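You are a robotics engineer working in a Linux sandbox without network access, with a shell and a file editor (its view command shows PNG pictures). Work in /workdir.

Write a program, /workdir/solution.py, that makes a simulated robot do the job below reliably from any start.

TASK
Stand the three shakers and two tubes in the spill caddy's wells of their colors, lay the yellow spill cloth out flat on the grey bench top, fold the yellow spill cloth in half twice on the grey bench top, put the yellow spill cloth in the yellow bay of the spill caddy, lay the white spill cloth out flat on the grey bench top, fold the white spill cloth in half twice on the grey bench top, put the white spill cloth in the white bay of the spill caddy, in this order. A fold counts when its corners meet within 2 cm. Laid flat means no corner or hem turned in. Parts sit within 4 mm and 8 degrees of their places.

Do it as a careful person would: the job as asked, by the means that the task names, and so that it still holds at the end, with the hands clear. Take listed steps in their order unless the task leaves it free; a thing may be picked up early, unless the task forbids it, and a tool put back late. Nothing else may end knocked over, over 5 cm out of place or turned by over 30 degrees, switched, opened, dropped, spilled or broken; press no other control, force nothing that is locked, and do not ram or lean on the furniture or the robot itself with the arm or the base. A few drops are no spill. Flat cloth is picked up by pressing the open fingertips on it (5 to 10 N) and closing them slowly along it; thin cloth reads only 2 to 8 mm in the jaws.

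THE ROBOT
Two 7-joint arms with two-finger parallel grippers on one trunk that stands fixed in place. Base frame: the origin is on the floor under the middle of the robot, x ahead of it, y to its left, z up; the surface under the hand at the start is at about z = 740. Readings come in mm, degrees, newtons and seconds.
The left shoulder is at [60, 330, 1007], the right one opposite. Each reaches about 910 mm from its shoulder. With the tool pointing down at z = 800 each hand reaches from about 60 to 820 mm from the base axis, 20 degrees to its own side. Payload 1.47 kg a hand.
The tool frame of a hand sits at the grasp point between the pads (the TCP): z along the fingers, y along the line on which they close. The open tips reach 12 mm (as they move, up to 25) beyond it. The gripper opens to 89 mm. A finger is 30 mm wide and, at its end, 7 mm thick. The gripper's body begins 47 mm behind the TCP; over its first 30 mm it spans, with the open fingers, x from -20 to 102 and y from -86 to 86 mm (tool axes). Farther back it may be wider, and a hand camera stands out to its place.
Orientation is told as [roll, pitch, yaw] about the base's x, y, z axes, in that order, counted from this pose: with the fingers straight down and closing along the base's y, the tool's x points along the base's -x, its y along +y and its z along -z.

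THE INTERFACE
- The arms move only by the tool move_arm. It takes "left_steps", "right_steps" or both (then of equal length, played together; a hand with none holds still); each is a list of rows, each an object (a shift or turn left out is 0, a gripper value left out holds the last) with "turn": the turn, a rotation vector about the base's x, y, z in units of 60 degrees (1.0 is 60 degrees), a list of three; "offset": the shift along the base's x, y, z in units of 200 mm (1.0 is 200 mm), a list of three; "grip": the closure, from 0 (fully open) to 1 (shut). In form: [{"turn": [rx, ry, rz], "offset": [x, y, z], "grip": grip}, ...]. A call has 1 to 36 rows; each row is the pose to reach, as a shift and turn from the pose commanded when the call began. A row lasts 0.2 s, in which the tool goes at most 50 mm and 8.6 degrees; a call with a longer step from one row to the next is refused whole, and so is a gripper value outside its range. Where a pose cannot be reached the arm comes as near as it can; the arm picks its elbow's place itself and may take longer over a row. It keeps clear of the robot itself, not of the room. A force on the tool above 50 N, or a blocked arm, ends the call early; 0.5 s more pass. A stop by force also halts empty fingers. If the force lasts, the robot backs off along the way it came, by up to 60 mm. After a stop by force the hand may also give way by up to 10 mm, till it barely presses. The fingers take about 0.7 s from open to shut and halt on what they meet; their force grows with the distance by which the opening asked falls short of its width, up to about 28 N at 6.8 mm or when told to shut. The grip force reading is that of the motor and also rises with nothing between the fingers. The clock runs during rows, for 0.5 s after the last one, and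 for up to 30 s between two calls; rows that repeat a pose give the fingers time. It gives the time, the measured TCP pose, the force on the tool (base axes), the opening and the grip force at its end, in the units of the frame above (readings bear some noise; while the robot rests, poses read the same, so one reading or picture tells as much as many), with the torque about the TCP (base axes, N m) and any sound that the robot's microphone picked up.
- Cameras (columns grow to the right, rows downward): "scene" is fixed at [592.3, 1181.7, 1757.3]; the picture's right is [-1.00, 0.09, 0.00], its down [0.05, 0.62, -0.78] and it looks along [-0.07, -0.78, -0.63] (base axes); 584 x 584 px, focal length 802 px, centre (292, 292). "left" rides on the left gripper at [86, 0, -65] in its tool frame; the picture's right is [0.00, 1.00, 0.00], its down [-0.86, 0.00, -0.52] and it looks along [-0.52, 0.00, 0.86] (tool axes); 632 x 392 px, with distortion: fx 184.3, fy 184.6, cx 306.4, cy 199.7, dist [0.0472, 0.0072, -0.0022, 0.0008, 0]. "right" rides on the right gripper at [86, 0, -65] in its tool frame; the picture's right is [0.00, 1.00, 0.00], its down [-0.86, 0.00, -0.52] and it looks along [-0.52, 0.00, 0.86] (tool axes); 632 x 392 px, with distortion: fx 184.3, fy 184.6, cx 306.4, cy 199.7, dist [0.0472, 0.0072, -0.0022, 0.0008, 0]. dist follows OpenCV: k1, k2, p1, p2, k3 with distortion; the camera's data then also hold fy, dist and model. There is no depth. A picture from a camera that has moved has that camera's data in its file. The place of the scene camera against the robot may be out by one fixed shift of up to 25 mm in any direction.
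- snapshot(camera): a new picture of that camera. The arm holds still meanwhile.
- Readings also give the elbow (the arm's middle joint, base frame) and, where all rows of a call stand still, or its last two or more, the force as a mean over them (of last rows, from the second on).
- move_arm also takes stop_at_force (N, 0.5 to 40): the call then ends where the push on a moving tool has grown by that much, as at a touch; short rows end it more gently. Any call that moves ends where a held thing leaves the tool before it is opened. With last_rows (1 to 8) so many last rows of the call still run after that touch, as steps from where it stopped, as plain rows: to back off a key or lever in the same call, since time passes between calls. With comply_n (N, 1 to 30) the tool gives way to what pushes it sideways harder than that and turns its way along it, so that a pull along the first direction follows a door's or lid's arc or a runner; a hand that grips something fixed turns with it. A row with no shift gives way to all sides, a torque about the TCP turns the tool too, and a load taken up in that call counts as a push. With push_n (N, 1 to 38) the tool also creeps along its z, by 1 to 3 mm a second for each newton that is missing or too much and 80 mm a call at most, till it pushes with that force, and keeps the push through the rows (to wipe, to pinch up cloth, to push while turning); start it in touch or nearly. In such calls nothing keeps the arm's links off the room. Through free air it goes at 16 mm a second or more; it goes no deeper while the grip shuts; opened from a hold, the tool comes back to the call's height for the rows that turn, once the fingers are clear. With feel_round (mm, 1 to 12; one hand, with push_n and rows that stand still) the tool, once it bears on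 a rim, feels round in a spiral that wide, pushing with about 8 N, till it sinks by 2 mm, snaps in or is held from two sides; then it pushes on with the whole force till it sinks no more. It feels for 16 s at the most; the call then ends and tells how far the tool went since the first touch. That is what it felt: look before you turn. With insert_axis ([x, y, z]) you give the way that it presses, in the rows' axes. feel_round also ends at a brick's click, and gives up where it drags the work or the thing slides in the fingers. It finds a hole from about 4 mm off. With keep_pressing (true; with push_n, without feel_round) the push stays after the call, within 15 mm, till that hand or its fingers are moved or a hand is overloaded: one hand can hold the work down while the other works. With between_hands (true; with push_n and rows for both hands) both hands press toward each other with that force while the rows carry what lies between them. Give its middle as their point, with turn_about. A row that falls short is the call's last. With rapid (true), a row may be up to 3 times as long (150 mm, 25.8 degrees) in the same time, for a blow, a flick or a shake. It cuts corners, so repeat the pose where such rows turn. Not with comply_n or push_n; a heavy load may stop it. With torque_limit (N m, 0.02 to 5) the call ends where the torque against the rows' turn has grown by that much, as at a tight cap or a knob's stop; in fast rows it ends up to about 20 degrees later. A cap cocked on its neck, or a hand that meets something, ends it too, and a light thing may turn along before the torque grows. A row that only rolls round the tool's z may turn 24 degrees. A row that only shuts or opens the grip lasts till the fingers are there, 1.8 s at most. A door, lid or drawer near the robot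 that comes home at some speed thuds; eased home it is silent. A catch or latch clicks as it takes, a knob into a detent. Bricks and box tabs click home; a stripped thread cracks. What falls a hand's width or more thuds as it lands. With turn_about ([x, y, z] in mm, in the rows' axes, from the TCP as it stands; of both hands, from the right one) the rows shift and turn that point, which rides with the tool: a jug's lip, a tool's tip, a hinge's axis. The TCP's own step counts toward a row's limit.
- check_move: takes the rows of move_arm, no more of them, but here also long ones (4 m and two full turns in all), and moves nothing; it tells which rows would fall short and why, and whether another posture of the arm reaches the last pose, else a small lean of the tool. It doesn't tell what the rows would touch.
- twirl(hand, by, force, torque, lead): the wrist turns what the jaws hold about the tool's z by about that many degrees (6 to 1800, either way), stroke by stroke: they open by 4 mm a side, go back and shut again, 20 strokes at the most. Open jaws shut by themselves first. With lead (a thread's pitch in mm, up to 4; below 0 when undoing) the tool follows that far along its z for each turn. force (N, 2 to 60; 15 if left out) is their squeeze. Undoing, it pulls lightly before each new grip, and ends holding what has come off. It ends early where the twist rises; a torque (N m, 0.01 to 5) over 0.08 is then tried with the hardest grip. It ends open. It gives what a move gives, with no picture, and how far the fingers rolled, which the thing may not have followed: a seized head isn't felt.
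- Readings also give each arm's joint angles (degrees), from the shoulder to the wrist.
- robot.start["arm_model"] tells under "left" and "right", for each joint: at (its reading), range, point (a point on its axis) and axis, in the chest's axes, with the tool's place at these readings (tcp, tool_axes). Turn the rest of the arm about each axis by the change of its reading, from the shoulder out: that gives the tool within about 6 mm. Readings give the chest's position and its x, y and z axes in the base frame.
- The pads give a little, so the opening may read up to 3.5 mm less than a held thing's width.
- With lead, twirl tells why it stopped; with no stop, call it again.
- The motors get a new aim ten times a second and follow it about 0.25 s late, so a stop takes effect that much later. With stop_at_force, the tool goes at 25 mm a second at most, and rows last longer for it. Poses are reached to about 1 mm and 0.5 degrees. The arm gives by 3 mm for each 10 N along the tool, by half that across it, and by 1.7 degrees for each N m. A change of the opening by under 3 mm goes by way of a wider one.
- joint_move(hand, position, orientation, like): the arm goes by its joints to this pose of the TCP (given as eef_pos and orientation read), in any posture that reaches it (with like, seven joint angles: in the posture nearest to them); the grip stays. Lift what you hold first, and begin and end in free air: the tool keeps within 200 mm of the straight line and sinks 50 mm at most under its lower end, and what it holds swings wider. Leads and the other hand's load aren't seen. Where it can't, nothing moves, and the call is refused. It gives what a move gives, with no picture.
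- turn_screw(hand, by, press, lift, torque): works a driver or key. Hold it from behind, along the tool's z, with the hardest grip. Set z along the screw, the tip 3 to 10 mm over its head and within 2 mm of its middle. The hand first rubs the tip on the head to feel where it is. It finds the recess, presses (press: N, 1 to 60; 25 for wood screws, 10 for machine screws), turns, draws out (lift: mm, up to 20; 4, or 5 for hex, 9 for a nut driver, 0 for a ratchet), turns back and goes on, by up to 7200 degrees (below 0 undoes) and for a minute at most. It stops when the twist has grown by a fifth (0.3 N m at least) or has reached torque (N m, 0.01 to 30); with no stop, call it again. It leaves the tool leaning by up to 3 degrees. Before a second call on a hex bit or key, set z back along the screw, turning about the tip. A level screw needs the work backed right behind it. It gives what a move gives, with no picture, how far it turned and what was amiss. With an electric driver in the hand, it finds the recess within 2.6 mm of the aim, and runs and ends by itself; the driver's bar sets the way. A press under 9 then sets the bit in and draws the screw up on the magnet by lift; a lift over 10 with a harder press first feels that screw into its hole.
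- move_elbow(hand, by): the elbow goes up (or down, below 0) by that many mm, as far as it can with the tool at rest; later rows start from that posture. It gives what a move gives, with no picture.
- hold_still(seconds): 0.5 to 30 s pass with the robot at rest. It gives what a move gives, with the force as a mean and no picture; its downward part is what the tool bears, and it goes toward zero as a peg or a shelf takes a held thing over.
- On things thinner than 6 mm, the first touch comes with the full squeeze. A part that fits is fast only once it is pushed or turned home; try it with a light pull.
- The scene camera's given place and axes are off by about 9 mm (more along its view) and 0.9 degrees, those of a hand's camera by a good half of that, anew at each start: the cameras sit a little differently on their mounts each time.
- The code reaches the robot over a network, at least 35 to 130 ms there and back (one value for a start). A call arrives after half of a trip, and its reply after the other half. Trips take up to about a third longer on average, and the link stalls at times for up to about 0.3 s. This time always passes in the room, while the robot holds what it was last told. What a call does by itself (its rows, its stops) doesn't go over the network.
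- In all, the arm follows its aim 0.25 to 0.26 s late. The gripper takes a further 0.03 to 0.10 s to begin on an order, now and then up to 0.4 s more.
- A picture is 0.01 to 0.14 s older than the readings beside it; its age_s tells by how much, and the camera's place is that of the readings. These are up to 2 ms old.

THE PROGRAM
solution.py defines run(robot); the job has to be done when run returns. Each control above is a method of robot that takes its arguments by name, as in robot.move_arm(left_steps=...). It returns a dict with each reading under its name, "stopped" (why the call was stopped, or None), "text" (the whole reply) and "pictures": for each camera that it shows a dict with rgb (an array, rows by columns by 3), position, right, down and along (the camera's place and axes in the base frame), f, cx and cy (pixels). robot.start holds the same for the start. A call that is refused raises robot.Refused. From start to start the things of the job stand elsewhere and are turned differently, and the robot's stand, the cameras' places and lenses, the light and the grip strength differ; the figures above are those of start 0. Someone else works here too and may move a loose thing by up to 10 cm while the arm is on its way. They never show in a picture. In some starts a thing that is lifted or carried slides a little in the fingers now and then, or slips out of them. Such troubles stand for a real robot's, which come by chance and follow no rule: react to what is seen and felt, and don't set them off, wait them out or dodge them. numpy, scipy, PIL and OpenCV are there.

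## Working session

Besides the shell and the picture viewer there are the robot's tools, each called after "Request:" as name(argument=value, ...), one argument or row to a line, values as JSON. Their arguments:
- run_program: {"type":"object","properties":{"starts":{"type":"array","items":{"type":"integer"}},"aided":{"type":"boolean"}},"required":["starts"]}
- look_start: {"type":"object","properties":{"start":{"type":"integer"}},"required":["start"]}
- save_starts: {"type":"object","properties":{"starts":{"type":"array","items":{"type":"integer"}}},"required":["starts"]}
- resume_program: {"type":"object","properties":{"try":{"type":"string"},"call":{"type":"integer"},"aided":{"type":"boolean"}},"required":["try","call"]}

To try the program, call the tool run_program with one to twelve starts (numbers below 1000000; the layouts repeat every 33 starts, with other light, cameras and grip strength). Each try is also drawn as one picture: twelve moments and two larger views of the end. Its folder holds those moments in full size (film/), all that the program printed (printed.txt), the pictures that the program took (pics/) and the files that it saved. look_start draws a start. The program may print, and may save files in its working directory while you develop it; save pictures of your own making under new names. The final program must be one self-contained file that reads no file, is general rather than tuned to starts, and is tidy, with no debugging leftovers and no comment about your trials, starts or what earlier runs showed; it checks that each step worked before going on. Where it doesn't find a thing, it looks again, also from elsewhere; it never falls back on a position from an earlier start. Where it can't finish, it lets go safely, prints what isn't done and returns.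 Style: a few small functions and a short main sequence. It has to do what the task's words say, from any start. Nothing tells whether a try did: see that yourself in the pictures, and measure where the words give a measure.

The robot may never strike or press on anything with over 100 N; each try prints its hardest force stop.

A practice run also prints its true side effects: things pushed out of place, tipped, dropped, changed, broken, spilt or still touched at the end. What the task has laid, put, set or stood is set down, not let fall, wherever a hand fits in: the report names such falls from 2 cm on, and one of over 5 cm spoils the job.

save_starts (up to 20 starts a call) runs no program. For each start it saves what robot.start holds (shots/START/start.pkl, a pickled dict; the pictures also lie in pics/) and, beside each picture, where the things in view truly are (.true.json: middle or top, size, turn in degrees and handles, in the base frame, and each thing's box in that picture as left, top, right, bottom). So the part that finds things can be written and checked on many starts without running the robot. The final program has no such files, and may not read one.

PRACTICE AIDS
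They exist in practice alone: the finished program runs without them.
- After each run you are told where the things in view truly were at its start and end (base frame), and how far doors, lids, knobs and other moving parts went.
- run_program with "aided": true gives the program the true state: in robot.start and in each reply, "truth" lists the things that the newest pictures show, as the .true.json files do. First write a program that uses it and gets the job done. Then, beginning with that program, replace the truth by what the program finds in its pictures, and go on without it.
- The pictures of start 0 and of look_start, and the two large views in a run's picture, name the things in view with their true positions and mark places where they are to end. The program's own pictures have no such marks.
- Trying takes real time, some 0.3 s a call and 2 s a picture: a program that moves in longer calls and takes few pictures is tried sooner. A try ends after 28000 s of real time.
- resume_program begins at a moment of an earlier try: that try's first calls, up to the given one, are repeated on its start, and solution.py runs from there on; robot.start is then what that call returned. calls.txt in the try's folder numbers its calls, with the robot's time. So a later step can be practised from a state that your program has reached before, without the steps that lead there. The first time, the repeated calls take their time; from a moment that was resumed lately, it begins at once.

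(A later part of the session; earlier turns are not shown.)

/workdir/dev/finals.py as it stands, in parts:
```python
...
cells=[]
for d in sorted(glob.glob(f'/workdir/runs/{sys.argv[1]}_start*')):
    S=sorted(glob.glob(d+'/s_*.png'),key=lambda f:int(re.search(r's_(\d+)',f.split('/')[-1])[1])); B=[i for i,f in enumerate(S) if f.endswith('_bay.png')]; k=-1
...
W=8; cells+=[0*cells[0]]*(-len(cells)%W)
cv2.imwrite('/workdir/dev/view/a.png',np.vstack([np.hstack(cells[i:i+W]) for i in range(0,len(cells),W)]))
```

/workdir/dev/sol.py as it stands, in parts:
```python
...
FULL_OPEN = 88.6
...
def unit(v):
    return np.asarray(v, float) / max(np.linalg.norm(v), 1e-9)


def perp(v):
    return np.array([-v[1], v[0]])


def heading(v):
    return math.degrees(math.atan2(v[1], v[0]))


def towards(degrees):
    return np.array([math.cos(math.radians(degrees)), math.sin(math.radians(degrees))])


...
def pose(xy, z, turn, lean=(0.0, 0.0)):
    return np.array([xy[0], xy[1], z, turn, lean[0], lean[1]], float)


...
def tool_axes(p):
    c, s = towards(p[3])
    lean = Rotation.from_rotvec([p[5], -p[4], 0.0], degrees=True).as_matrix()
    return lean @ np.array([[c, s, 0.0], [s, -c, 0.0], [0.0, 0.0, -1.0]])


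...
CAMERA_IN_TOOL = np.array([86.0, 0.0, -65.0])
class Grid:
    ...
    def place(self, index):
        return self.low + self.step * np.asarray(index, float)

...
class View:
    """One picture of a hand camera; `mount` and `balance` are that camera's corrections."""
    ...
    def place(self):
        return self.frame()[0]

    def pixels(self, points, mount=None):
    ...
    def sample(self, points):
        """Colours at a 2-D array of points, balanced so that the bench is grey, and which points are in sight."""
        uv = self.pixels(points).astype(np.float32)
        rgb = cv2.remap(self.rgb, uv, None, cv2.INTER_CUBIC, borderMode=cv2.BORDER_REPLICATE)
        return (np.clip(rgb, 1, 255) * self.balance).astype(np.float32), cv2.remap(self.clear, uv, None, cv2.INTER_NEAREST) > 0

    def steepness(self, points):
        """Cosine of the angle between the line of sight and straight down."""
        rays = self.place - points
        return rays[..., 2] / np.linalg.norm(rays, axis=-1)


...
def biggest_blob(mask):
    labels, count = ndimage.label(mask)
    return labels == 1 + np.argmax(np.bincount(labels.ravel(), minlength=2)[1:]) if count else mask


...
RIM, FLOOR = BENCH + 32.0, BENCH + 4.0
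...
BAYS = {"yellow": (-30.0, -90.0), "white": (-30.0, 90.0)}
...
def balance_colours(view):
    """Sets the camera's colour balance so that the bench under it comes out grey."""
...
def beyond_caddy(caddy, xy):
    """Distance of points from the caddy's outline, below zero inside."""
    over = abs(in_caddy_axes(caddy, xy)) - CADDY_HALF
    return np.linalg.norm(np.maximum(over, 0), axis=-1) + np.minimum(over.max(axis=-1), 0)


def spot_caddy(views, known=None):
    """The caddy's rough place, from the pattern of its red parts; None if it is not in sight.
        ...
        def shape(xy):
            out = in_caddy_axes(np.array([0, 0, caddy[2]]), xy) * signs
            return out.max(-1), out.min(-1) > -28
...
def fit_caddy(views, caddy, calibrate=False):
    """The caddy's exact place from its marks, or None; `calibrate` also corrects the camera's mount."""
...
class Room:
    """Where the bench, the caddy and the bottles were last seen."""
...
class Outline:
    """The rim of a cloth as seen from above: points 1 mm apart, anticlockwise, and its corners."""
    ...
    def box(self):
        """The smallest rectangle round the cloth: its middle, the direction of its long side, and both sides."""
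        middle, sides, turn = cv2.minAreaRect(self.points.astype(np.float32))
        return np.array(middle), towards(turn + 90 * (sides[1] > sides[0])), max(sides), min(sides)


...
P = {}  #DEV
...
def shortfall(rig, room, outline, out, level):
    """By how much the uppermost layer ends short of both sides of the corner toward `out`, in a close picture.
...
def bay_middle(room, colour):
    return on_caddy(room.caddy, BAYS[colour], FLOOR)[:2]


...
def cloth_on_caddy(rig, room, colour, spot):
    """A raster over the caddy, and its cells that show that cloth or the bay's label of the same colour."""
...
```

Request:
run_program(
  starts=[398,399,400,401,402,404,407,410,411,412,413,414],
)

```text
start 398: the program ran to its end; ended at 1821 s after 805 calls; force stops 0; side effects: none; picture: runs/027_start398/film.png
truly, at the start (base frame, mm): spill caddy middle [508.0, -347.0, 756.0], turned -49.0 degrees; orange acid neutralizer shaker middle [395.0, -3.0, 787.0], turned -101.0 degrees; blue base neutralizer shaker middle [499.0, 132.0, 787.0], turned 1.0 degrees; purple absorbent shaker middle [615.0, 80.0, 787.0], turned 109.0 degrees; black waste bag tube middle [552.0, -68.0, 780.0], turned 107.0 degrees; green test strip tube middle [854.0, -36.0, 780.0], turned 169.0 degrees; yellow spill cloth middle [725.0, 347.0, 759.0]; grey bench top top [599.0, -98.0, 740.0], turned -90.0 degrees; yellow bay of the spill caddy top [420.0, -383.0, 744.0], turned -49.0 degrees; white spill cloth middle [517.0, 435.0, 761.0]; white bay of the spill caddy top [556.0, -265.0, 744.0], turned -49.0 degrees
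truly, at the end (base frame, mm): spill caddy middle [506.0, -346.0, 756.0], turned -49.0 degrees; orange acid neutralizer shaker middle [456.0, -509.0, 791.0], turned -169.0 degrees; blue base neutralizer shaker middle [515.0, -458.0, 791.0], turned -31.0 degrees; purple absorbent shaker middle [575.0, -408.0, 791.0], turned 95.0 degrees; black waste bag tube middle [627.0, -362.0, 784.0], turned 61.0 degrees; green test strip tube middle [676.0, -319.0, 784.0], turned 75.0 degrees; yellow spill cloth middle [417.0, -375.0, 756.0]; grey bench top top [599.0, -98.0, 740.0], turned -90.0 degrees; yellow bay of the spill caddy top [418.0, -382.0, 744.0], turned -49.0 degrees; white spill cloth middle [549.0, -260.0, 756.0]; white bay of the spill caddy top [554.0, -264.0, 744.0], turned -49.0 degrees; folded teal scrub top middle [428.0, 688.0, 769.0], turned -89.0 degrees; folded teal scrub top middle [435.0, 691.0, 749.0], turned -91.0 degrees

start 399: the program ran to its end; ended at 1175 s after 522 calls; force stops 0; side effects: none; picture: runs/027_start399/film.png
truly, at the start (base frame, mm): spill caddy middle [517.0, -452.0, 756.0], turned -42.0 degrees; orange acid neutralizer shaker middle [651.0, 125.0, 787.0], turned 1.0 degrees; blue base neutralizer shaker middle [773.0, -21.0, 787.0], turned -67.0 degrees; purple absorbent shaker middle [532.0, -134.0, 787.0], turned -137.0 degrees; black waste bag tube middle [698.0, -86.0, 780.0], turned 168.0 degrees; green test strip tube middle [637.0, 1.0, 780.0], turned -33.0 degrees; yellow spill cloth middle [725.0, 247.0, 759.0]; grey bench top top [599.0, -198.0, 740.0], turned -90.0 degrees; yellow bay of the spill caddy top [434.0, -498.0, 744.0], turned -42.0 degrees; white spill cloth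 middle [576.0, 338.0, 758.0]; white bay of the spill caddy top [556.0, -365.0, 744.0], turned -42.0 degrees
truly, at the end (base frame, mm): spill caddy middle [516.0, -452.0, 756.0], turned -42.0 degrees; orange acid neutralizer shaker middle [487.0, -621.0, 791.0], turned -70.0 degrees; blue base neutralizer shaker middle [540.0, -564.0, 791.0], turned -41.0 degrees; purple absorbent shaker middle [592.0, -505.0, 791.0], turned -178.0 degrees; black waste bag tube middle [639.0, -453.0, 784.0], turned -76.0 degrees; green test strip tube middle [682.0, -406.0, 784.0], turned 36.0 degrees; yellow spill cloth middle [425.0, -498.0, 756.0]; grey bench top top [599.0, -198.0, 740.0], turned -90.0 degrees; yellow bay of the spill caddy top [434.0, -498.0, 744.0], turned -42.0 degrees; white spill cloth middle [568.0, -369.0, 756.0]; white bay of the spill caddy top [555.0, -365.0, 744.0], turned -42.0 degrees; folded teal scrub top middle [428.0, 588.0, 769.0], turned -89.0 degrees; folded teal scrub top middle [435.0, 591.0, 749.0], turned -91.0 degrees

start 400: the program ran to its end; ended at 904 s after 419 calls; force stops 0; side effects: none; picture: runs/027_start400/film.png
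truly, at the start (base frame, mm): spill caddy middle [653.0, -388.0, 756.0], turned -117.0 degrees; orange acid neutralizer shaker middle [685.0, 158.0, 787.0], turned 5.0 degrees; blue base neutralizer shaker middle [450.0, -45.0, 787.0], turned 22.0 degrees; purple absorbent shaker middle [773.0, 19.0, 787.0], turned -150.0 degrees; black waste bag tube middle [602.0, 104.0, 780.0], turned 6.0 degrees; green test strip tube middle [621.0, -121.0, 780.0], turned -99.0 degrees; yellow spill cloth middle [775.0, 297.0, 759.0]; grey bench top top [649.0, -148.0, 740.0], turned -90.0 degrees; yellow bay of the spill caddy top [587.0, -321.0, 744.0], turned -117.0 degrees; white spill cloth middle [574.0, 363.0, 759.0]; white bay of the spill caddy top [747.0, -403.0, 744.0], turned -117.0 degrees
truly, at the end (base frame, mm): spill caddy middle [653.0, -388.0, 756.0], turned -117.0 degrees; orange acid neutralizer shaker middle [482.0, -404.0, 791.0], turned -43.0 degrees; blue base neutralizer shaker middle [552.0, -440.0, 791.0], turned -26.0 degrees; purple absorbent shaker middle [621.0, -475.0, 791.0], turned 154.0 degrees; black waste bag tube middle [684.0, -507.0, 784.0], turned -48.0 degrees; green test strip tube middle [741.0, -536.0, 784.0], turned -136.0 degrees; yellow spill cloth middle [585.0, -311.0, 756.0]; grey bench top top [649.0, -148.0, 740.0], turned -90.0 degrees; yellow bay of the spill caddy top [587.0, -321.0, 744.0], turned -117.0 degrees; white spill cloth middle [756.0, -401.0, 756.0]; white bay of the spill caddy top [747.0, -403.0, 744.0], turned -117.0 degrees; folded teal scrub top middle [478.0, 638.0, 769.0], turned -89.0 degrees; folded teal scrub top middle [485.0, 641.0, 749.0], turned -91.0 degrees

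start 401: the program ran to its end; ended at 978 s after 448 calls; force stops 0; side effects: none; picture: runs/027_start401/film.png
truly, at the start (base frame, mm): spill caddy middle [585.0, -320.0, 756.0], turned 82.0 degrees; orange acid neutralizer shaker middle [615.0, 159.0, 787.0], turned 157.0 degrees; blue base neutralizer shaker middle [678.0, -100.0, 787.0], turned -34.0 degrees; purple absorbent shaker middle [626.0, 257.0, 787.0], turned -139.0 degrees; black waste bag tube middle [755.0, 1.0, 780.0], turned 16.0 degrees; green test strip tube middle [588.0, -23.0, 780.0], turned 173.0 degrees; yellow spill cloth middle [725.0, 347.0, 759.0]; grey bench top top [599.0, -98.0, 740.0], turned -90.0 degrees; yellow bay of the spill caddy top [670.0, -362.0, 744.0], turned 82.0 degrees; white spill cloth middle [576.0, 438.0, 758.0]; white bay of the spill caddy top [491.0, -337.0, 744.0], turned 82.0 degrees
truly, at the end (base frame, mm): spill caddy middle [585.0, -320.0, 756.0], turned 82.0 degrees; orange acid neutralizer shaker middle [739.0, -249.0, 791.0], turned 122.0 degrees; blue base neutralizer shaker middle [662.0, -239.0, 791.0], turned -46.0 degrees; purple absorbent shaker middle [587.0, -228.0, 791.0], turned 170.0 degrees; black waste bag tube middle [516.0, -217.0, 784.0], turned 4.0 degrees; green test strip tube middle [452.0, -209.0, 784.0], turned 100.0 degrees; yellow spill cloth middle [662.0, -364.0, 756.0]; grey bench top top [599.0, -98.0, 740.0], turned -90.0 degrees; white spill cloth middle [497.0, -349.0, 756.0]; white bay of the spill caddy top [491.0, -337.0, 744.0], turned 82.0 degrees; folded teal scrub top middle [428.0, 688.0, 769.0], turned -89.0 degrees; folded teal scrub top middle [435.0, 691.0, 749.0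], turned -91.0 degrees

start 402: the program ran to its end; ended at 690 s after 331 calls; force stops 0; side effects: none; picture: runs/027_start402/film.png
truly, at the start (base frame, mm): spill caddy middle [492.0, -534.0, 756.0], turned -22.0 degrees; orange acid neutralizer shaker middle [662.0, -101.0, 787.0], turned 173.0 degrees; blue base neutralizer shaker middle [630.0, -272.0, 787.0], turned -66.0 degrees; purple absorbent shaker middle [669.0, 65.0, 787.0], turned 121.0 degrees; black waste bag tube middle [705.0, -175.0, 780.0], turned 133.0 degrees; green test strip tube middle [689.0, -228.0, 780.0], turned -93.0 degrees; yellow spill cloth middle [776.0, 147.0, 759.0]; grey bench top top [649.0, -298.0, 740.0], turned -90.0 degrees; yellow bay of the spill caddy top [431.0, -606.0, 744.0], turned -22.0 degrees; white spill cloth middle [626.0, 238.0, 758.0]; white bay of the spill caddy top [497.0, -439.0, 744.0], turned -22.0 degrees
truly, at the end (base frame, mm): spill caddy middle [492.0, -534.0, 756.0], turned -22.0 degrees; orange acid neutralizer shaker middle [524.0, -702.0, 791.0], turned 114.0 degrees; blue base neutralizer shaker middle [553.0, -629.0, 791.0], turned -103.0 degrees; purple absorbent shaker middle [582.0, -556.0, 791.0], turned 5.0 degrees; black waste bag tube middle [608.0, -493.0, 784.0], turned 147.0 degrees; green test strip tube middle [630.0, -432.0, 784.0], turned 8.0 degrees; yellow spill cloth middle [431.0, -597.0, 756.0]; grey bench top top [649.0, -298.0, 740.0], turned -90.0 degrees; yellow bay of the spill caddy top [431.0, -606.0, 744.0], turned -22.0 degrees; white spill cloth middle [490.0, -440.0, 757.0]; white bay of the spill caddy top [497.0, -439.0, 744.0], turned -22.0 degrees; folded teal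 scrub top middle [478.0, 488.0, 769.0], turned -89.0 degrees; folded teal scrub top middle [485.0, 491.0, 749.0], turned -91.0 degrees

start 404: the program ran to its end; ended at 667 s after 321 calls; force stops 0; side effects: none; picture: runs/027_start404/film.png
truly, at the start (base frame, mm): spill caddy middle [523.0, -389.0, 756.0], turned 68.0 degrees; orange acid neutralizer shaker middle [439.0, 24.0, 787.0], turned 130.0 degrees; blue base neutralizer shaker middle [532.0, 109.0, 787.0], turned 14.0 degrees; purple absorbent shaker middle [777.0, -4.0, 787.0], turned -34.0 degrees; black waste bag tube middle [629.0, 130.0, 780.0], turned -81.0 degrees; green test strip tube middle [544.0, -129.0, 780.0], turned -75.0 degrees; yellow spill cloth middle [726.0, 347.0, 759.0]; grey bench top top [599.0, -98.0, 740.0], turned -90.0 degrees; yellow bay of the spill caddy top [595.0, -451.0, 744.0], turned 68.0 degrees; white spill cloth middle [509.0, 437.0, 758.0]; white bay of the spill caddy top [428.0, -383.0, 744.0], turned 68.0 degrees; folded teal scrub top middle [429.0, 688.0, 769.0], turned -89.0 degrees; folded teal scrub top middle [436.0, 691.0, 749.0], turned -91.0 degrees
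truly, at the end (base frame, mm): spill caddy middle [522.0, -390.0, 756.0], turned 68.0 degrees; orange acid neutralizer shaker middle [690.0, -357.0, 791.0], turned 85.0 degrees; blue base neutralizer shaker middle [617.0, -328.0, 791.0], turned -29.0 degrees; purple absorbent shaker middle [544.0, -299.0, 791.0], turned -86.0 degrees; black waste bag tube middle [480.0, -274.0, 784.0], turned -112.0 degrees; green test strip tube middle [421.0, -251.0, 784.0], turned -85.0 degrees; yellow spill cloth middle [588.0, -450.0, 756.0]; grey bench top top [599.0, -98.0, 740.0], turned -90.0 degrees; yellow bay of the spill caddy top [595.0, -451.0, 744.0], turned 68.0 degrees; white spill cloth middle [418.0, -389.0, 756.0]; white bay of the spill caddy top [428.0, -384.0, 744.0], turned 68.0 degrees; folded teal scrub top middle [429.0, 688.0, 769.0], turned -89.0 degrees; folded teal scrub top middle [436.0, 691.0, 749.0], turned -91.0 degrees

start 407: the program ran to its end; ended at 1029 s after 458 calls; force stops 0; side effects: none; picture: runs/027_start407/film.png
truly, at the start (base frame, mm): spill caddy middle [563.0, -393.0, 756.0], turned 108.0 degrees; orange acid neutralizer shaker middle [486.0, -121.0, 787.0], turned -73.0 degrees; blue base neutralizer shaker middle [638.0, -21.0, 787.0], turned -53.0 degrees; purple absorbent shaker middle [704.0, 220.0, 787.0], turned -114.0 degrees; black waste bag tube middle [674.0, 107.0, 780.0], turned 53.0 degrees; green test strip tube middle [551.0, -23.0, 780.0], turned -126.0 degrees; yellow spill cloth middle [726.0, 348.0, 760.0]; grey bench top top [599.0, -98.0, 740.0], turned -90.0 degrees; yellow bay of the spill caddy top [657.0, -394.0, 744.0], turned 108.0 degrees; white spill cloth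 middle [576.0, 438.0, 758.0]; white bay of the spill caddy top [486.0, -450.0, 744.0], turned 108.0 degrees
truly, at the end (base frame, mm): spill caddy middle [562.0, -393.0, 756.0], turned 108.0 degrees; orange acid neutralizer shaker middle [670.0, -262.0, 791.0], turned -93.0 degrees; blue base neutralizer shaker middle [596.0, -286.0, 791.0], turned -76.0 degrees; purple absorbent shaker middle [523.0, -310.0, 791.0], turned -137.0 degrees; black waste bag tube middle [456.0, -331.0, 784.0], turned 17.0 degrees; green test strip tube middle [395.0, -352.0, 784.0], turned 78.0 degrees; yellow spill cloth middle [655.0, -401.0, 757.0]; grey bench top top [599.0, -98.0, 740.0], turned -90.0 degrees; white spill cloth middle [489.0, -459.0, 757.0]; white bay of the spill caddy top [486.0, -450.0, 744.0], turned 108.0 degrees; folded teal scrub top middle [428.0, 688.0, 769.0], turned -89.0 degrees; folded teal scrub top middle [435.0, 691.0, 749.0], turned -91.0 degrees

start 410: the program ran to its end; ended at 1461 s after 653 calls; force stops 0; side effects: none; picture: runs/027_start410/film.png
truly, at the start (base frame, mm): spill caddy middle [475.0, -445.0, 756.0], turned -118.0 degrees; orange acid neutralizer shaker middle [795.0, 17.0, 787.0], turned 79.0 degrees; blue base neutralizer shaker middle [569.0, 85.0, 787.0], turned 65.0 degrees; purple absorbent shaker middle [519.0, -94.0, 787.0], turned 104.0 degrees; black waste bag tube middle [716.0, -119.0, 780.0], turned -29.0 degrees; green test strip tube middle [550.0, -191.0, 780.0], turned -64.0 degrees; yellow spill cloth middle [725.0, 247.0, 759.0]; grey bench top top [599.0, -198.0, 740.0], turned -90.0 degrees; yellow bay of the spill caddy top [410.0, -376.0, 744.0], turned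 -118.0 degrees; white spill cloth middle [576.0, 338.0, 758.0]; white bay of the spill caddy top [569.0, -461.0, 744.0], turned -118.0 degrees
truly, at the end (base frame, mm): spill caddy middle [475.0, -445.0, 756.0], turned -118.0 degrees; orange acid neutralizer shaker middle [306.0, -458.0, 791.0], turned -33.0 degrees; blue base neutralizer shaker middle [374.0, -494.0, 791.0], turned -2.0 degrees; purple absorbent shaker middle [442.0, -531.0, 791.0], turned 49.0 degrees; black waste bag tube middle [504.0, -565.0, 784.0], turned -59.0 degrees; green test strip tube middle [561.0, -594.0, 784.0], turned -62.0 degrees; yellow spill cloth middle [407.0, -363.0, 756.0]; grey bench top top [599.0, -198.0, 740.0], turned -90.0 degrees; yellow bay of the spill caddy top [410.0, -376.0, 744.0], turned -118.0 degrees; white spill cloth middle [568.0, -449.0, 756.0]; white bay of the spill caddy top [569.0, -461.0, 744.0], turned -118.0 degrees; folded teal scrub top middle [428.0, 588.0, 769.0], turned -89.0 degrees; folded teal scrub top middle [435.0, 591.0, 749.0], turned -91.0 degrees

start 411: the program ran to its end; ended at 1865 s after 830 calls; force stops 0; side effects: none; picture: runs/027_start411/film.png
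truly, at the start (base frame, mm): spill caddy middle [416.0, -347.0, 756.0], turned 156.0 degrees; orange acid neutralizer shaker middle [724.0, -44.0, 787.0], turned -87.0 degrees; blue base neutralizer shaker middle [428.0, -68.0, 787.0], turned 108.0 degrees; purple absorbent shaker middle [564.0, 50.0, 787.0], turned -85.0 degrees; black waste bag tube middle [527.0, 172.0, 780.0], turned 138.0 degrees; green test strip tube middle [726.0, -132.0, 780.0], turned 29.0 degrees; yellow spill cloth middle [725.0, 347.0, 759.0]; grey bench top top [599.0, -98.0, 740.0], turned -90.0 degrees; yellow bay of the spill caddy top [480.0, -277.0, 744.0], turned 156.0 degrees; white spill cloth middle [576.0, 438.0, 758.0]; white bay of the spill caddy top [407.0, -441.0, 744.0], turned 156.0 degrees
truly, at the end (base frame, mm): spill caddy middle [416.0, -347.0, 756.0], turned 156.0 degrees; orange acid neutralizer shaker middle [390.0, -178.0, 791.0], turned 157.0 degrees; blue base neutralizer shaker middle [358.0, -250.0, 791.0], turned 88.0 degrees; purple absorbent shaker middle [326.0, -321.0, 791.0], turned -71.0 degrees; black waste bag tube middle [298.0, -385.0, 784.0], turned 123.0 degrees; green test strip tube middle [272.0, -444.0, 784.0], turned 105.0 degrees; yellow spill cloth middle [480.0, -288.0, 756.0]; grey bench top top [599.0, -98.0, 740.0], turned -90.0 degrees; yellow bay of the spill caddy top [480.0, -277.0, 744.0], turned 156.0 degrees; white spill cloth middle [402.0, -444.0, 757.0]; white bay of the spill caddy top [407.0, -441.0, 744.0], turned 156.0 degrees; folded teal scrub top middle [428.0, 688.0, 769.0], turned -89.0 degrees; folded teal scrub top middle [435.0, 691.0, 749.0], turned -91.0 degrees

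start 412: the program ran to its end; ended at 743 s after 349 calls; force stops 0; side effects: none; picture: runs/027_start412/film.png
truly, at the start (base frame, mm): spill caddy middle [490.0, -494.0, 756.0], turned -6.0 degrees; orange acid neutralizer shaker middle [798.0, -169.0, 787.0], turned 32.0 degrees; blue base neutralizer shaker middle [584.0, -222.0, 787.0], turned 53.0 degrees; purple absorbent shaker middle [555.0, -19.0, 787.0], turned -72.0 degrees; black waste bag tube middle [652.0, -201.0, 780.0], turned -29.0 degrees; green test strip tube middle [439.0, -260.0, 780.0], turned -2.0 degrees; yellow spill cloth middle [726.0, 197.0, 759.0]; grey bench top top [599.0, -248.0, 740.0], turned -90.0 degrees; yellow bay of the spill caddy top [450.0, -581.0, 744.0], turned -6.0 degrees; white spill cloth middle [576.0, 288.0, 758.0]; white bay of the spill caddy top [469.0, -402.0, 744.0], turned -6.0 degrees
truly, at the end (base frame, mm): spill caddy middle [490.0, -494.0, 756.0], turned -6.0 degrees; orange acid neutralizer shaker middle [567.0, -646.0, 791.0], turned -58.0 degrees; blue base neutralizer shaker middle [574.0, -569.0, 791.0], turned 17.0 degrees; purple absorbent shaker middle [583.0, -491.0, 791.0], turned 179.0 degrees; black waste bag tube middle [589.0, -423.0, 784.0], turned 9.0 degrees; green test strip tube middle [597.0, -358.0, 784.0], turned -76.0 degrees; yellow spill cloth middle [446.0, -575.0, 756.0]; grey bench top top [599.0, -248.0, 740.0], turned -90.0 degrees; yellow bay of the spill caddy top [450.0, -581.0, 744.0], turned -6.0 degrees; white spill cloth middle [466.0, -397.0, 757.0]; white bay of the spill caddy top [469.0, -402.0, 744.0], turned -6.0 degrees; folded teal scrub top middle [428.0, 538.0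, 769.0], turned -89.0 degrees; folded teal scrub top middle [435.0, 541.0, 749.0], turned -91.0 degrees

start 413: the program ran to its end; ended at 691 s after 334 calls; force stops 0; side effects: none; picture: runs/027_start413/film.png
truly, at the start (base frame, mm): spill caddy middle [612.0, -367.0, 756.0], turned -179.0 degrees; orange acid neutralizer shaker middle [904.0, -89.0, 787.0], turned 132.0 degrees; blue base neutralizer shaker middle [554.0, 129.0, 787.0], turned -155.0 degrees; purple absorbent shaker middle [596.0, -97.0, 787.0], turned -40.0 degrees; black waste bag tube middle [573.0, 34.0, 780.0], turned 17.0 degrees; green test strip tube middle [698.0, -18.0, 780.0], turned -147.0 degrees; yellow spill cloth middle [776.0, 297.0, 759.0]; grey bench top top [649.0, -148.0, 740.0], turned -90.0 degrees; yellow bay of the spill caddy top [641.0, -276.0, 744.0], turned -179.0 degrees; white spill cloth middle [626.0, 388.0, 758.0]; white bay of the spill caddy top [643.0, -456.0, 744.0], turned -179.0 degrees
truly, at the end (base frame, mm): spill caddy middle [612.0, -367.0, 756.0], turned -179.0 degrees; orange acid neutralizer shaker middle [518.0, -225.0, 791.0], turned 175.0 degrees; blue base neutralizer shaker middle [519.0, -303.0, 791.0], turned -135.0 degrees; purple absorbent shaker middle [519.0, -379.0, 791.0], turned -70.0 degrees; black waste bag tube middle [520.0, -449.0, 784.0], turned -3.0 degrees; green test strip tube middle [521.0, -513.0, 784.0], turned 135.0 degrees; yellow spill cloth middle [632.0, -269.0, 756.0]; grey bench top top [649.0, -148.0, 740.0], turned -90.0 degrees; yellow bay of the spill caddy top [641.0, -277.0, 744.0], turned -179.0 degrees; white spill cloth middle [638.0, -463.0, 757.0]; white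 bay of the spill caddy top [643.0, -457.0, 744.0], turned -179.0 degrees; folded teal scrub top middle [479.0, 638.0, 769.0], turned -89.0 degrees; folded teal scrub top middle [486.0, 641.0, 749.0], turned -91.0 degrees

start 414: the program ran to its end; ended at 2127 s after 939 calls; force stops 0; side effects: none; picture: runs/027_start414/film.png
truly, at the start (base frame, mm): spill caddy middle [551.0, -353.0, 756.0], turned 85.0 degrees; orange acid neutralizer shaker middle [513.0, 67.0, 787.0], turned 146.0 degrees; blue base neutralizer shaker middle [816.0, 4.0, 787.0], turned 161.0 degrees; purple absorbent shaker middle [577.0, -155.0, 787.0], turned 23.0 degrees; black waste bag tube middle [722.0, -151.0, 780.0], turned 3.0 degrees; green test strip tube middle [589.0, -80.0, 780.0], turned -74.0 degrees; yellow spill cloth middle [725.0, 297.0, 759.0]; grey bench top top [599.0, -148.0, 740.0], turned -90.0 degrees; yellow bay of the spill caddy top [637.0, -391.0, 744.0], turned 85.0 degrees; white spill cloth middle [576.0, 388.0, 758.0]; white bay of the spill caddy top [458.0, -375.0, 744.0], turned 85.0 degrees
truly, at the end (base frame, mm): spill caddy middle [550.0, -353.0, 756.0], turned 85.0 degrees; orange acid neutralizer shaker middle [701.0, -275.0, 791.0], turned 109.0 degrees; blue base neutralizer shaker middle [623.0, -268.0, 791.0], turned 144.0 degrees; purple absorbent shaker middle [546.0, -261.0, 791.0], turned -18.0 degrees; black waste bag tube middle [476.0, -255.0, 784.0], turned -1.0 degrees; green test strip tube middle [413.0, -249.0, 784.0], turned -86.0 degrees; yellow spill cloth middle [627.0, -392.0, 756.0]; grey bench top top [599.0, -148.0, 740.0], turned -90.0 degrees; yellow bay of the spill caddy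 top [637.0, -391.0, 744.0], turned 85.0 degrees; white spill cloth middle [465.0, -386.0, 756.0]; white bay of the spill caddy top [458.0, -375.0, 744.0], turned 85.0 degrees; folded teal scrub top middle [428.0, 638.0, 769.0], turned -89.0 degrees; folded teal scrub top middle [435.0, 641.0, 749.0], turned -91.0 degrees
```

```bash
cd /workdir && cmp solution.py dev/final_027.py && echo same; for d in runs/027_start*; do echo "$d: $(wc -c < $d/printed.txt) bytes printed; $(ls $d/pics/*.png | wc -l) pics; $(cat $d/printed.txt | head -3)"; done; ls runs/027_start402 runs/027_start402/film; ls runs/027_start402/pics | tail -30; tail -25 runs/027_start402/calls.txt | cut -c1-200; cat runs/027_start402/pics/$(ls runs/027_start402/pics | grep json | tail -1); cat dev/devx2.py
```

```text
same
runs/027_start398: 0 bytes printed; 121 pics; 
runs/027_start399: 0 bytes printed; 88 pics; 
runs/027_start400: 0 bytes printed; 80 pics; 
runs/027_start401: 0 bytes printed; 83 pics; 
runs/027_start402: 0 bytes printed; 68 pics; 
runs/027_start404: 0 bytes printed; 68 pics; 
runs/027_start407: 0 bytes printed; 84 pics; 
runs/027_start410: 0 bytes printed; 103 pics; 
runs/027_start411: 0 bytes printed; 128 pics; 
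runs/027_start412: 0 bytes printed; 71 pics; 
runs/027_start413: 0 bytes printed; 70 pics; 
runs/027_start414: 0 bytes printed; 138 pics; 
runs/027_start402:
calls.txt
film
film.png
pics
printed.txt
solution.py

runs/027_start402/film:
00_0s.png
01_26s.png
02_67s.png
03_94s.png
04_121s.png
05_150s.png
06_215s.png
07_274s.png
08_343s.png
09_428s.png
10_590s.png
11_690s.png
289_right.json
289_right.png
305_right.json
305_right.png
323_right.json
323_right.png
327_right.json
327_right.png
332_right.json
332_right.png
346_right.json
346_right.png
348_right.json
348_right.png
357_right.json
357_right.png
364_right.json
364_right.png
367_right.json
367_right.png
370_right.json
370_right.png
372_right.json
372_right.png
374_right.json
374_right.png
376_right.json
376_right.png
378_right.json
378_right.png
307 646.8 s move_arm
308 650.4 s move_arm
309 655.7 s move_arm
310 655.8 s snapshot
311 661.2 s move_arm
312 663.2 s move_arm
313 664.9 s move_arm
314 667.6 s move_arm
315 670.1 s move_arm
316 670.2 s snapshot
317 672.8 s move_arm
318 676.2 s move_arm
319 676.2 s snapshot
320 678.8 s move_arm
321 681.5 s move_arm
322 681.6 s snapshot
323 683.0 s move_arm
324 683.0 s snapshot
325 684.4 s move_arm
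326 684.4 s snapshot
327 685.8 s move_arm
328 685.8 s snapshot
329 687.2 s move_arm
330 687.2 s snapshot
331 689.7 s move_arm
{"position": [525.2, -702.1, 1028.3], "right": [-0.6222, -0.7828, -0.0016], "down": [-0.7481, 0.594, 0.2956], "along": [-0.2304, 0.1852, -0.9553], "f": 184.3, "cx": 306.4, "cy": 199.7, "fy": 184.6, "dist": [0.0472, 0.0072, -0.0022, 0.0008, 0], "model": "radial", "age_s": 0.129}from sol import *
from devx import save,u8,text
def close(rgb,outline,outer,short):
    im=u8(rgb*165/np.median(rgb[:40,:40,1])); px=lambda p:tuple(int(x) for x in ((p+64)/.6)[::-1])
    cv2.circle(im,px(outer-short+2),1,(0,0,255),-1); cv2.circle(im,px(outer),1,(255,0,0),-1); im=im[10:140,10:140].transpose(1,0,2).copy()
    b=outline.box(); g=np.linalg.norm(np.maximum(short-5.5,0)); text(im,f'{b[2]:.0f}x{b[3]:.0f} {g:.1f}'); save(im,P['tag'])
    print('GAP',P['tag'],f'{b[2]:.0f} {b[3]:.0f} short {short[0]-5.5:.1f} {short[1]-5.5:.1f} gap {g:.1f}')
def bay(view,room,colour,grid,mask):
    a=np.arange(-104,104,.8); u=towards(room.caddy[2]); xy=bay_middle(room,colour)+a[None,:,None]*u-a[:,None,None]*perp(u)
    rgb=view.sample(np.dstack([xy,np.full(xy.shape[:2],754.)]))[0]; im=u8(rgb*175/np.percentile(rgb[...,1],90))
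    ij=((xy-grid.low)/grid.step).round().astype(int).clip(0,mask.shape[0]-1); m=mask[ij[...,0],ij[...,1]]
    im[m&~ndimage.binary_erosion(m)&(np.indices(m.shape).sum(0)%5==0)]=(0,255,0); save(im,'view')
P['close']=close; P['bay']=bay
```

```bash
cd /workdir && cat > dev/judge.py <<'E'
"""judge.py RUN : for a run of the self-contained file, the last overview and close-up of each stowed cloth, re-measured from the saved pictures"""
import sys,glob,json,os
sys.path.insert(0,'/workdir/dev')
import sol
from sol import *
np.set_printoptions(precision=1,suppress=True)
def load(f,mount,bal):
    j=json.load(open(f)); pic={k:(np.array(v,float) if isinstance(v,list) else v) for k,v in j.items()}
    pic['rgb']=cv2.imread(f[:-5]+'.png')[...,::-1].copy()
    v=View.__new__(View); v.picture,v.mount,v.balance=pic,mount,bal; v.rgb=np.asarray(pic['rgb'],np.float32)
    cam=np.stack([pic[k] for k in('right','down','along')],1); C=np.array([[0,1,0],[-.857,0,-.515],[-.515,0,.857]]).T
    A=cam@np.linalg.inv(C); tcp=pic['position']-A@CAMERA_IN_TOOL
    lean=unit(A[:2,2])*math.degrees(math.acos(np.clip(-A[2,2],-1,1))); up=tool_axes(pose((0,0),0,0,lean)).T@A[:,0]
    return View(pic,mount,bal,np.array([*tcp,-heading(up),*lean]),FULL_OPEN)
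def u8(r): return np.clip(r[...,::-1],0,255).astype('u1').copy()
def one(d):
    J=sorted(glob.glob(d+'/pics/*_right.json'),key=lambda f:int(os.path.basename(f).split('_')[0]))
    mount,bal=np.zeros(6),np.ones(3); first=[load(f,mount,bal) for f in J[1:7]]; balance_colours(first[2])
    room=Room(); rough=spot_caddy(first); fit_caddy(first,rough,calibrate=True)
    last=[load(f,mount,bal) for f in J[-5:]]; rough=spot_caddy(last,rough); ex=fit_caddy(last,rough); room.caddy=rough if ex is None else ex
    pos=[np.array(json.load(open(f))['position']) for f in J]; cells=[]; res={}
    for i in range(len(J)-1,7,-1):
        if pos[i][2]<1000 and abs(pos[i-1][2]-1030)<8 and beyond_caddy(room.caddy,pos[i][:2])<60:
            over,close=load(J[i-1],mount,bal),load(J[i],mount,bal)
            colour=min(BAYS,key=lambda c:np.linalg.norm(over.pixels(np.array([*bay_middle(room,c),FLOOR]))-over.pixels(np.array([*over.place[:2],FLOOR]))))
            if colour in res: continue
            sol.look_at=lambda *a,**k:over; sol.close_look=lambda *a,**k:close
            keep={}
            P['bay']=lambda *a:None
            P['close']=lambda rgb,o,outer,short:keep.update(rgb=rgb,outer=outer,short=short)
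            grid,mask=cloth_on_caddy(None,room,colour,None); o=Outline(biggest_blob(mask),grid)
            s=shortfall(None,room,o,unit(close.place[:2]-o.box()[0]),FLOOR+8); g=np.linalg.norm(s)
            im=u8(keep['rgb']*165/np.median(keep['rgb'][:40,:40,1])); im=cv2.resize(im,None,fx=2,fy=2,interpolation=cv2.INTER_CUBIC)
            px=lambda p:tuple(int(x) for x in ((p+64)/.3)[::-1]); top=keep['outer']-keep['short']+2
            cv2.circle(im,px(top),2,(0,0,255),-1); cv2.circle(im,px(top),int(20/.3),(0,255,0),1)
            im=cv2.resize(im[40:290,40:290].transpose(1,0,2),(200,200)); b=o.box()
            cv2.putText(im,f'{b[2]:.0f}x{b[3]:.0f} {g:.1f}',(2,14),0,.5,(0,0,255),1)
            a=np.linspace(-104,104,200); u=towards(room.caddy[2]); xy=bay_middle(room,colour)+a[None,:,None]*u-a[:,None,None]*perp(u)
            P3=np.dstack([xy,np.full(xy.shape[:2],754.)]); v=max(last,key=lambda v:v.sample(P3)[1].mean()+.2*v.steepness(P3).min())
            rgb=over.sample(P3)[0]; ov=u8(rgb*175/np.percentile(rgb[...,1],90)); cv2.putText(ov,d.split('start')[-1],(2,12),0,.45,(255,255,255),1)
            res[colour]=(g,np.vstack([ov,im]))
    print(d,room.caddy,{c:round(float(r[0]),1) for c,r in res.items()})
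    return [res[c][1] if c in res else np.zeros((400,200,3),'u1') for c in BAYS]
cells=[c for d in sorted(glob.glob(f'/workdir/runs/{sys.argv[1]}_start*')) for c in one(d)]
W=8; cells+=[0*cells[0]]*(-len(cells)%W)
cv2.imwrite('/workdir/dev/view/a.png',np.vstack([np.hstack(cells[i:i+W]) for i in range(0,len(cells),W)]))
E
python3 dev/judge.py 027
```

```text
/workdir/runs/027_start398 [ 505.3 -345.4  310.8] {'white': 8.3, 'yellow': 8.3}
/workdir/runs/027_start399 [ 516.5 -452.5  317.6] {'white': 7.8, 'yellow': 11.7}
/workdir/runs/027_start400 [ 653.1 -387.8  242.9] {'white': 15.1, 'yellow': 10.7}
/workdir/runs/027_start401 [ 585.4 -320.5   81.9] {'white': 7.1, 'yellow': 9.8}
/workdir/runs/027_start402 [ 491.8 -534.1  338.3] {'white': 13.1, 'yellow': 11.9}
/workdir/runs/027_start404 [ 522.8 -389.1   68.1] {'white': 12.5, 'yellow': 9.5}
/workdir/runs/027_start407 [ 562.4 -393.9  108. ] {'white': 7.1, 'yellow': 8.2}
/workdir/runs/027_start410 [ 475.6 -444.6  241.7] {'white': 11.9, 'yellow': 8.9}
/workdir/runs/027_start411 [ 415.8 -347.   156.1] {'white': 7.7, 'yellow': 12.5}
/workdir/runs/027_start412 [ 489.7 -494.8  354. ] {'white': 10.7, 'yellow': 10.1}
/workdir/runs/027_start413 [ 612.1 -366.7  180.4] {'white': 4.7, 'yellow': 8.3}
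/workdir/runs/027_start414 [ 549.8 -353.6   84.8] {'white': 8.3, 'yellow': 8.9}
```

View /workdir/dev/view/a.png

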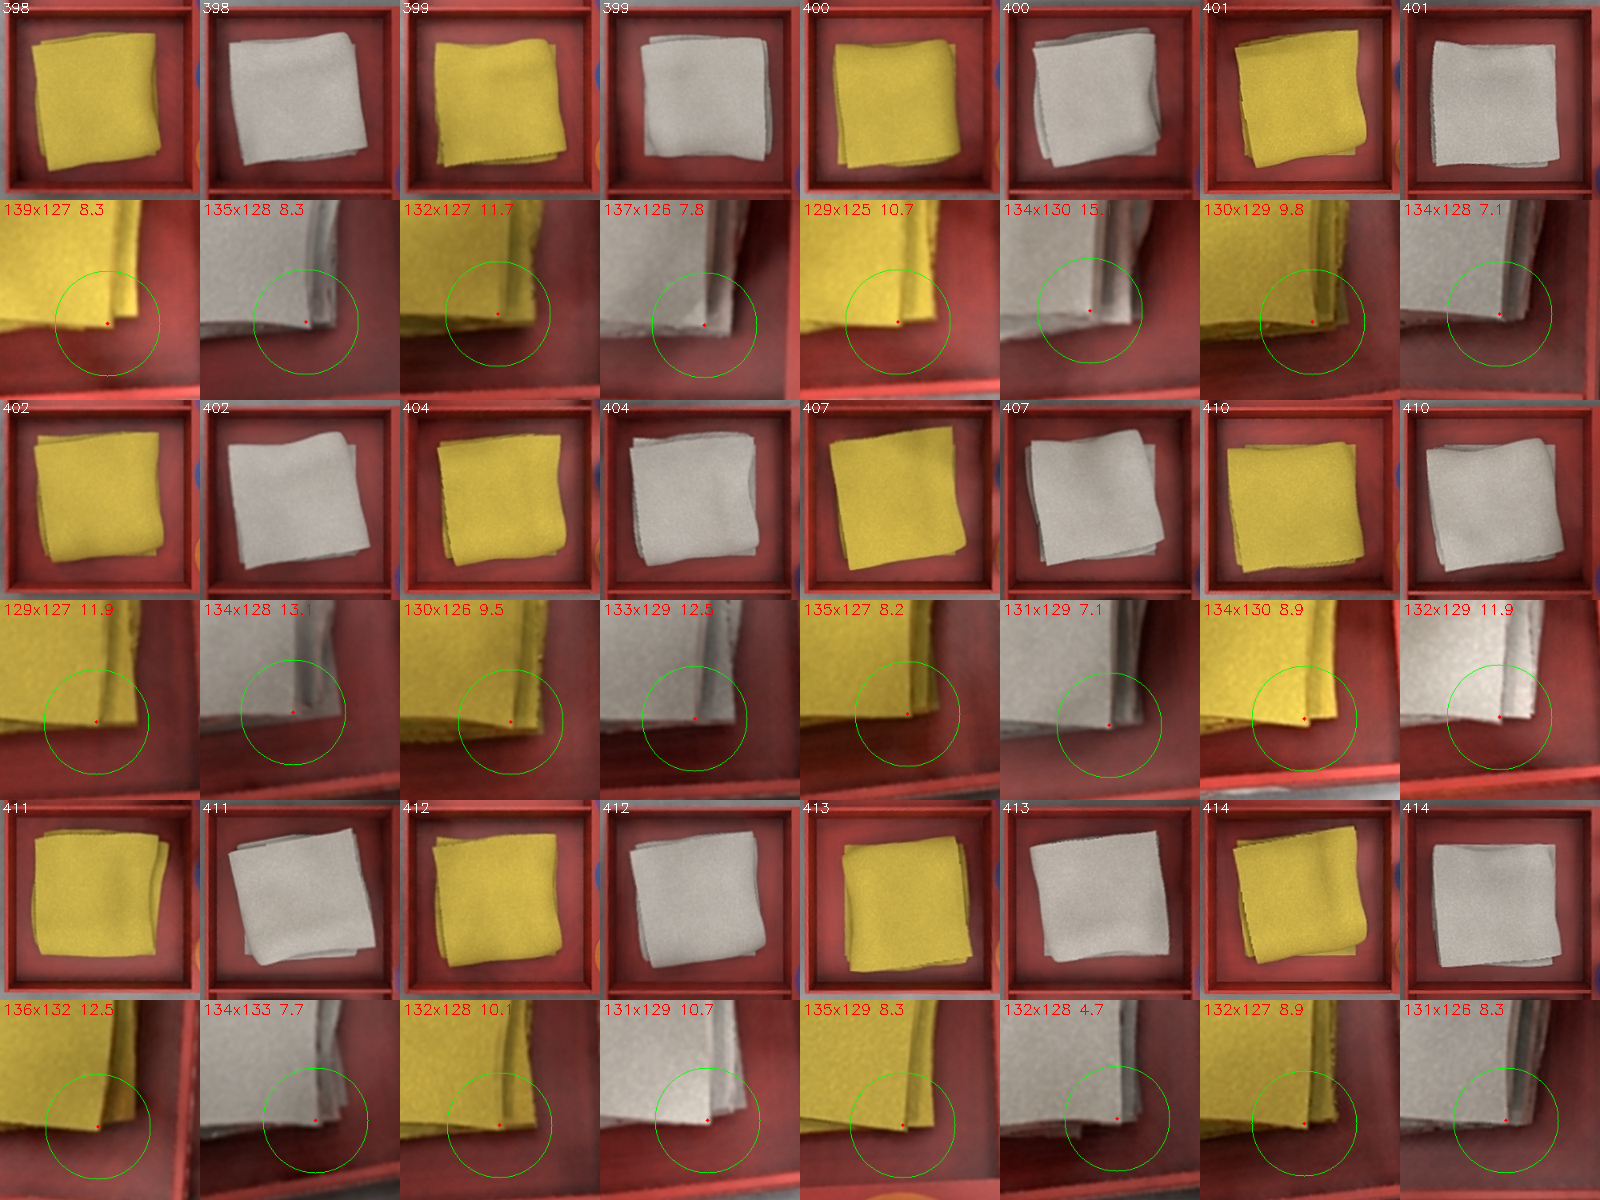

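```bash
cd /workdir && cat > dev/wells.py <<'E'
import numpy as np,sys
W=[(92,-143.5),(92,-65.5),(92,12),(92,82),(92,146)]
for l in sys.stdin:
    v=list(map(float,l.split())); c=np.array(v[1:3]); B=np.array(v[4:]).reshape(5,2)
    best=[]
    for a in v[3]+np.linspace(-.5,.5,11):
        u=np.array([np.cos(np.radians(a)),np.sin(np.radians(a))]); R=np.c_[u,[-u[1],u[0]]]
        best.append(np.linalg.norm((B-c)@R-W,axis=1))
    print(int(v[0]),np.round(best[5],1),'worst case',np.round(np.max(best),1))
E
python3 dev/wells.py <<'E'
398 506 -346 -49 456 -509 515 -458 575 -408 627 -362 676 -319
399 516 -452 -42 487 -621 540 -564 592 -505 639 -453 682 -406
400 653 -388 -117 482 -404 552 -440 621 -475 684 -507 741 -536
401 585 -320 82 739 -249 662 -239 587 -228 516 -217 452 -209
402 492 -534 -22 524 -702 553 -629 582 -556 608 -493 630 -432
404 522 -390 68 690 -357 617 -328 544 -299 480 -274 421 -251
407 562 -393 108 670 -262 596 -286 523 -310 456 -331 395 -352
410 475 -445 -118 306 -458 374 -494 442 -531 504 -565 561 -594
411 416 -347 156 390 -178 358 -250 326 -321 298 -385 272 -444
412 490 -494 -6 567 -646 574 -569 583 -491 589 -423 597 -358
413 612 -367 -179 518 -225 519 -303 519 -379 520 -449 521 -513
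414 550 -353 85 701 -275 623 -268 546 -261 476 -255 413 -249
E
cat > dev/story.py <<'E'
"""story.py RUN starts... : the cloth overviews and in-bay close looks of a run of the self-contained file, in order"""
import sys,glob,json,os
sys.path.insert(0,'/workdir/dev')
from sol import *
S=int(os.environ.get('S',80)); W=1600//S; rows=[]
for n in sys.argv[2:]:
    d=f'/workdir/runs/{sys.argv[1]}_start{n}'; cells=[]
    for f in sorted(glob.glob(d+'/pics/*t.json'),key=lambda f:int(os.path.basename(f).split('_')[0])):
        j=json.load(open(f)); z=j['position'][2]; k=os.path.basename(f)[:3]
        pic={a:(np.array(v,float) if isinstance(v,list) else v) for a,v in j.items()}; pic['rgb']=cv2.imread(f[:-5]+'.png')
        v=View(pic,np.zeros(6),np.ones(3),pose((0,0),3000,0),88)
        if abs(z-1120)<4: R=200
        elif z<1000 and int(k)>90: R=55
        elif abs(z-1030)<4 and int(k)>90: R=130
        else: continue
        a=np.linspace(R,-R,2*S); xy=np.stack(np.meshgrid(a,a,indexing='ij'),-1)+pic['position'][:2]
        im=cv2.resize(v.sample(np.dstack([xy,np.full(xy.shape[:2],745.)]))[0].astype('u1'),(S,S),interpolation=cv2.INTER_AREA)
        if R==55: continue
        cv2.putText(im,(n+':' if not cells else '')+k,(1,9),0,.33,(0,0,255) if R==200 else (255,255,0),1); cells.append(im)
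    cells+=[0*cells[0]]*(-len(cells)%W); rows+=[np.hstack(cells[i:i+W]) for i in range(0,len(cells),W)]+[np.full((4,W*S,3),255,'u1')]
cv2.imwrite('/workdir/dev/view/a.png',np.vstack(rows))
E
S=100 python3 dev/story.py 027 398 411 414
```

```text
398 [2.1 2.  0.6 1.3 0.8] worst case 3.6
399 [1.6 1.8 0.5 0.4 0.9] worst case 2.9
400 [1.6 0.9 1.  0.4 0.4] worst case 2.8
401 [0.9 1.2 1.3 0.8 1.3] worst case 2.7
402 [0.7 0.3 1.4 0.6 2.3] worst case 3.7
404 [1.5 1.3 1.8 0.4 1. ] worst case 2.9
407 [0.8 0.8 1.2 0.4 1.4] worst case 2.8
410 [1.2 1.5 1.  0.3 0.8] worst case 2.5
411 [0.6 0.6 1.2 0.8 1.2] worst case 2.3
412 [0.6 0.7 0.7 1.4 0.5] worst case 2.1
413 [0.5 0.2 2.  2.2 2.2] worst case 3.7
414 [1.1 1.  0.7 0.9 0.6] worst case 2.6
```

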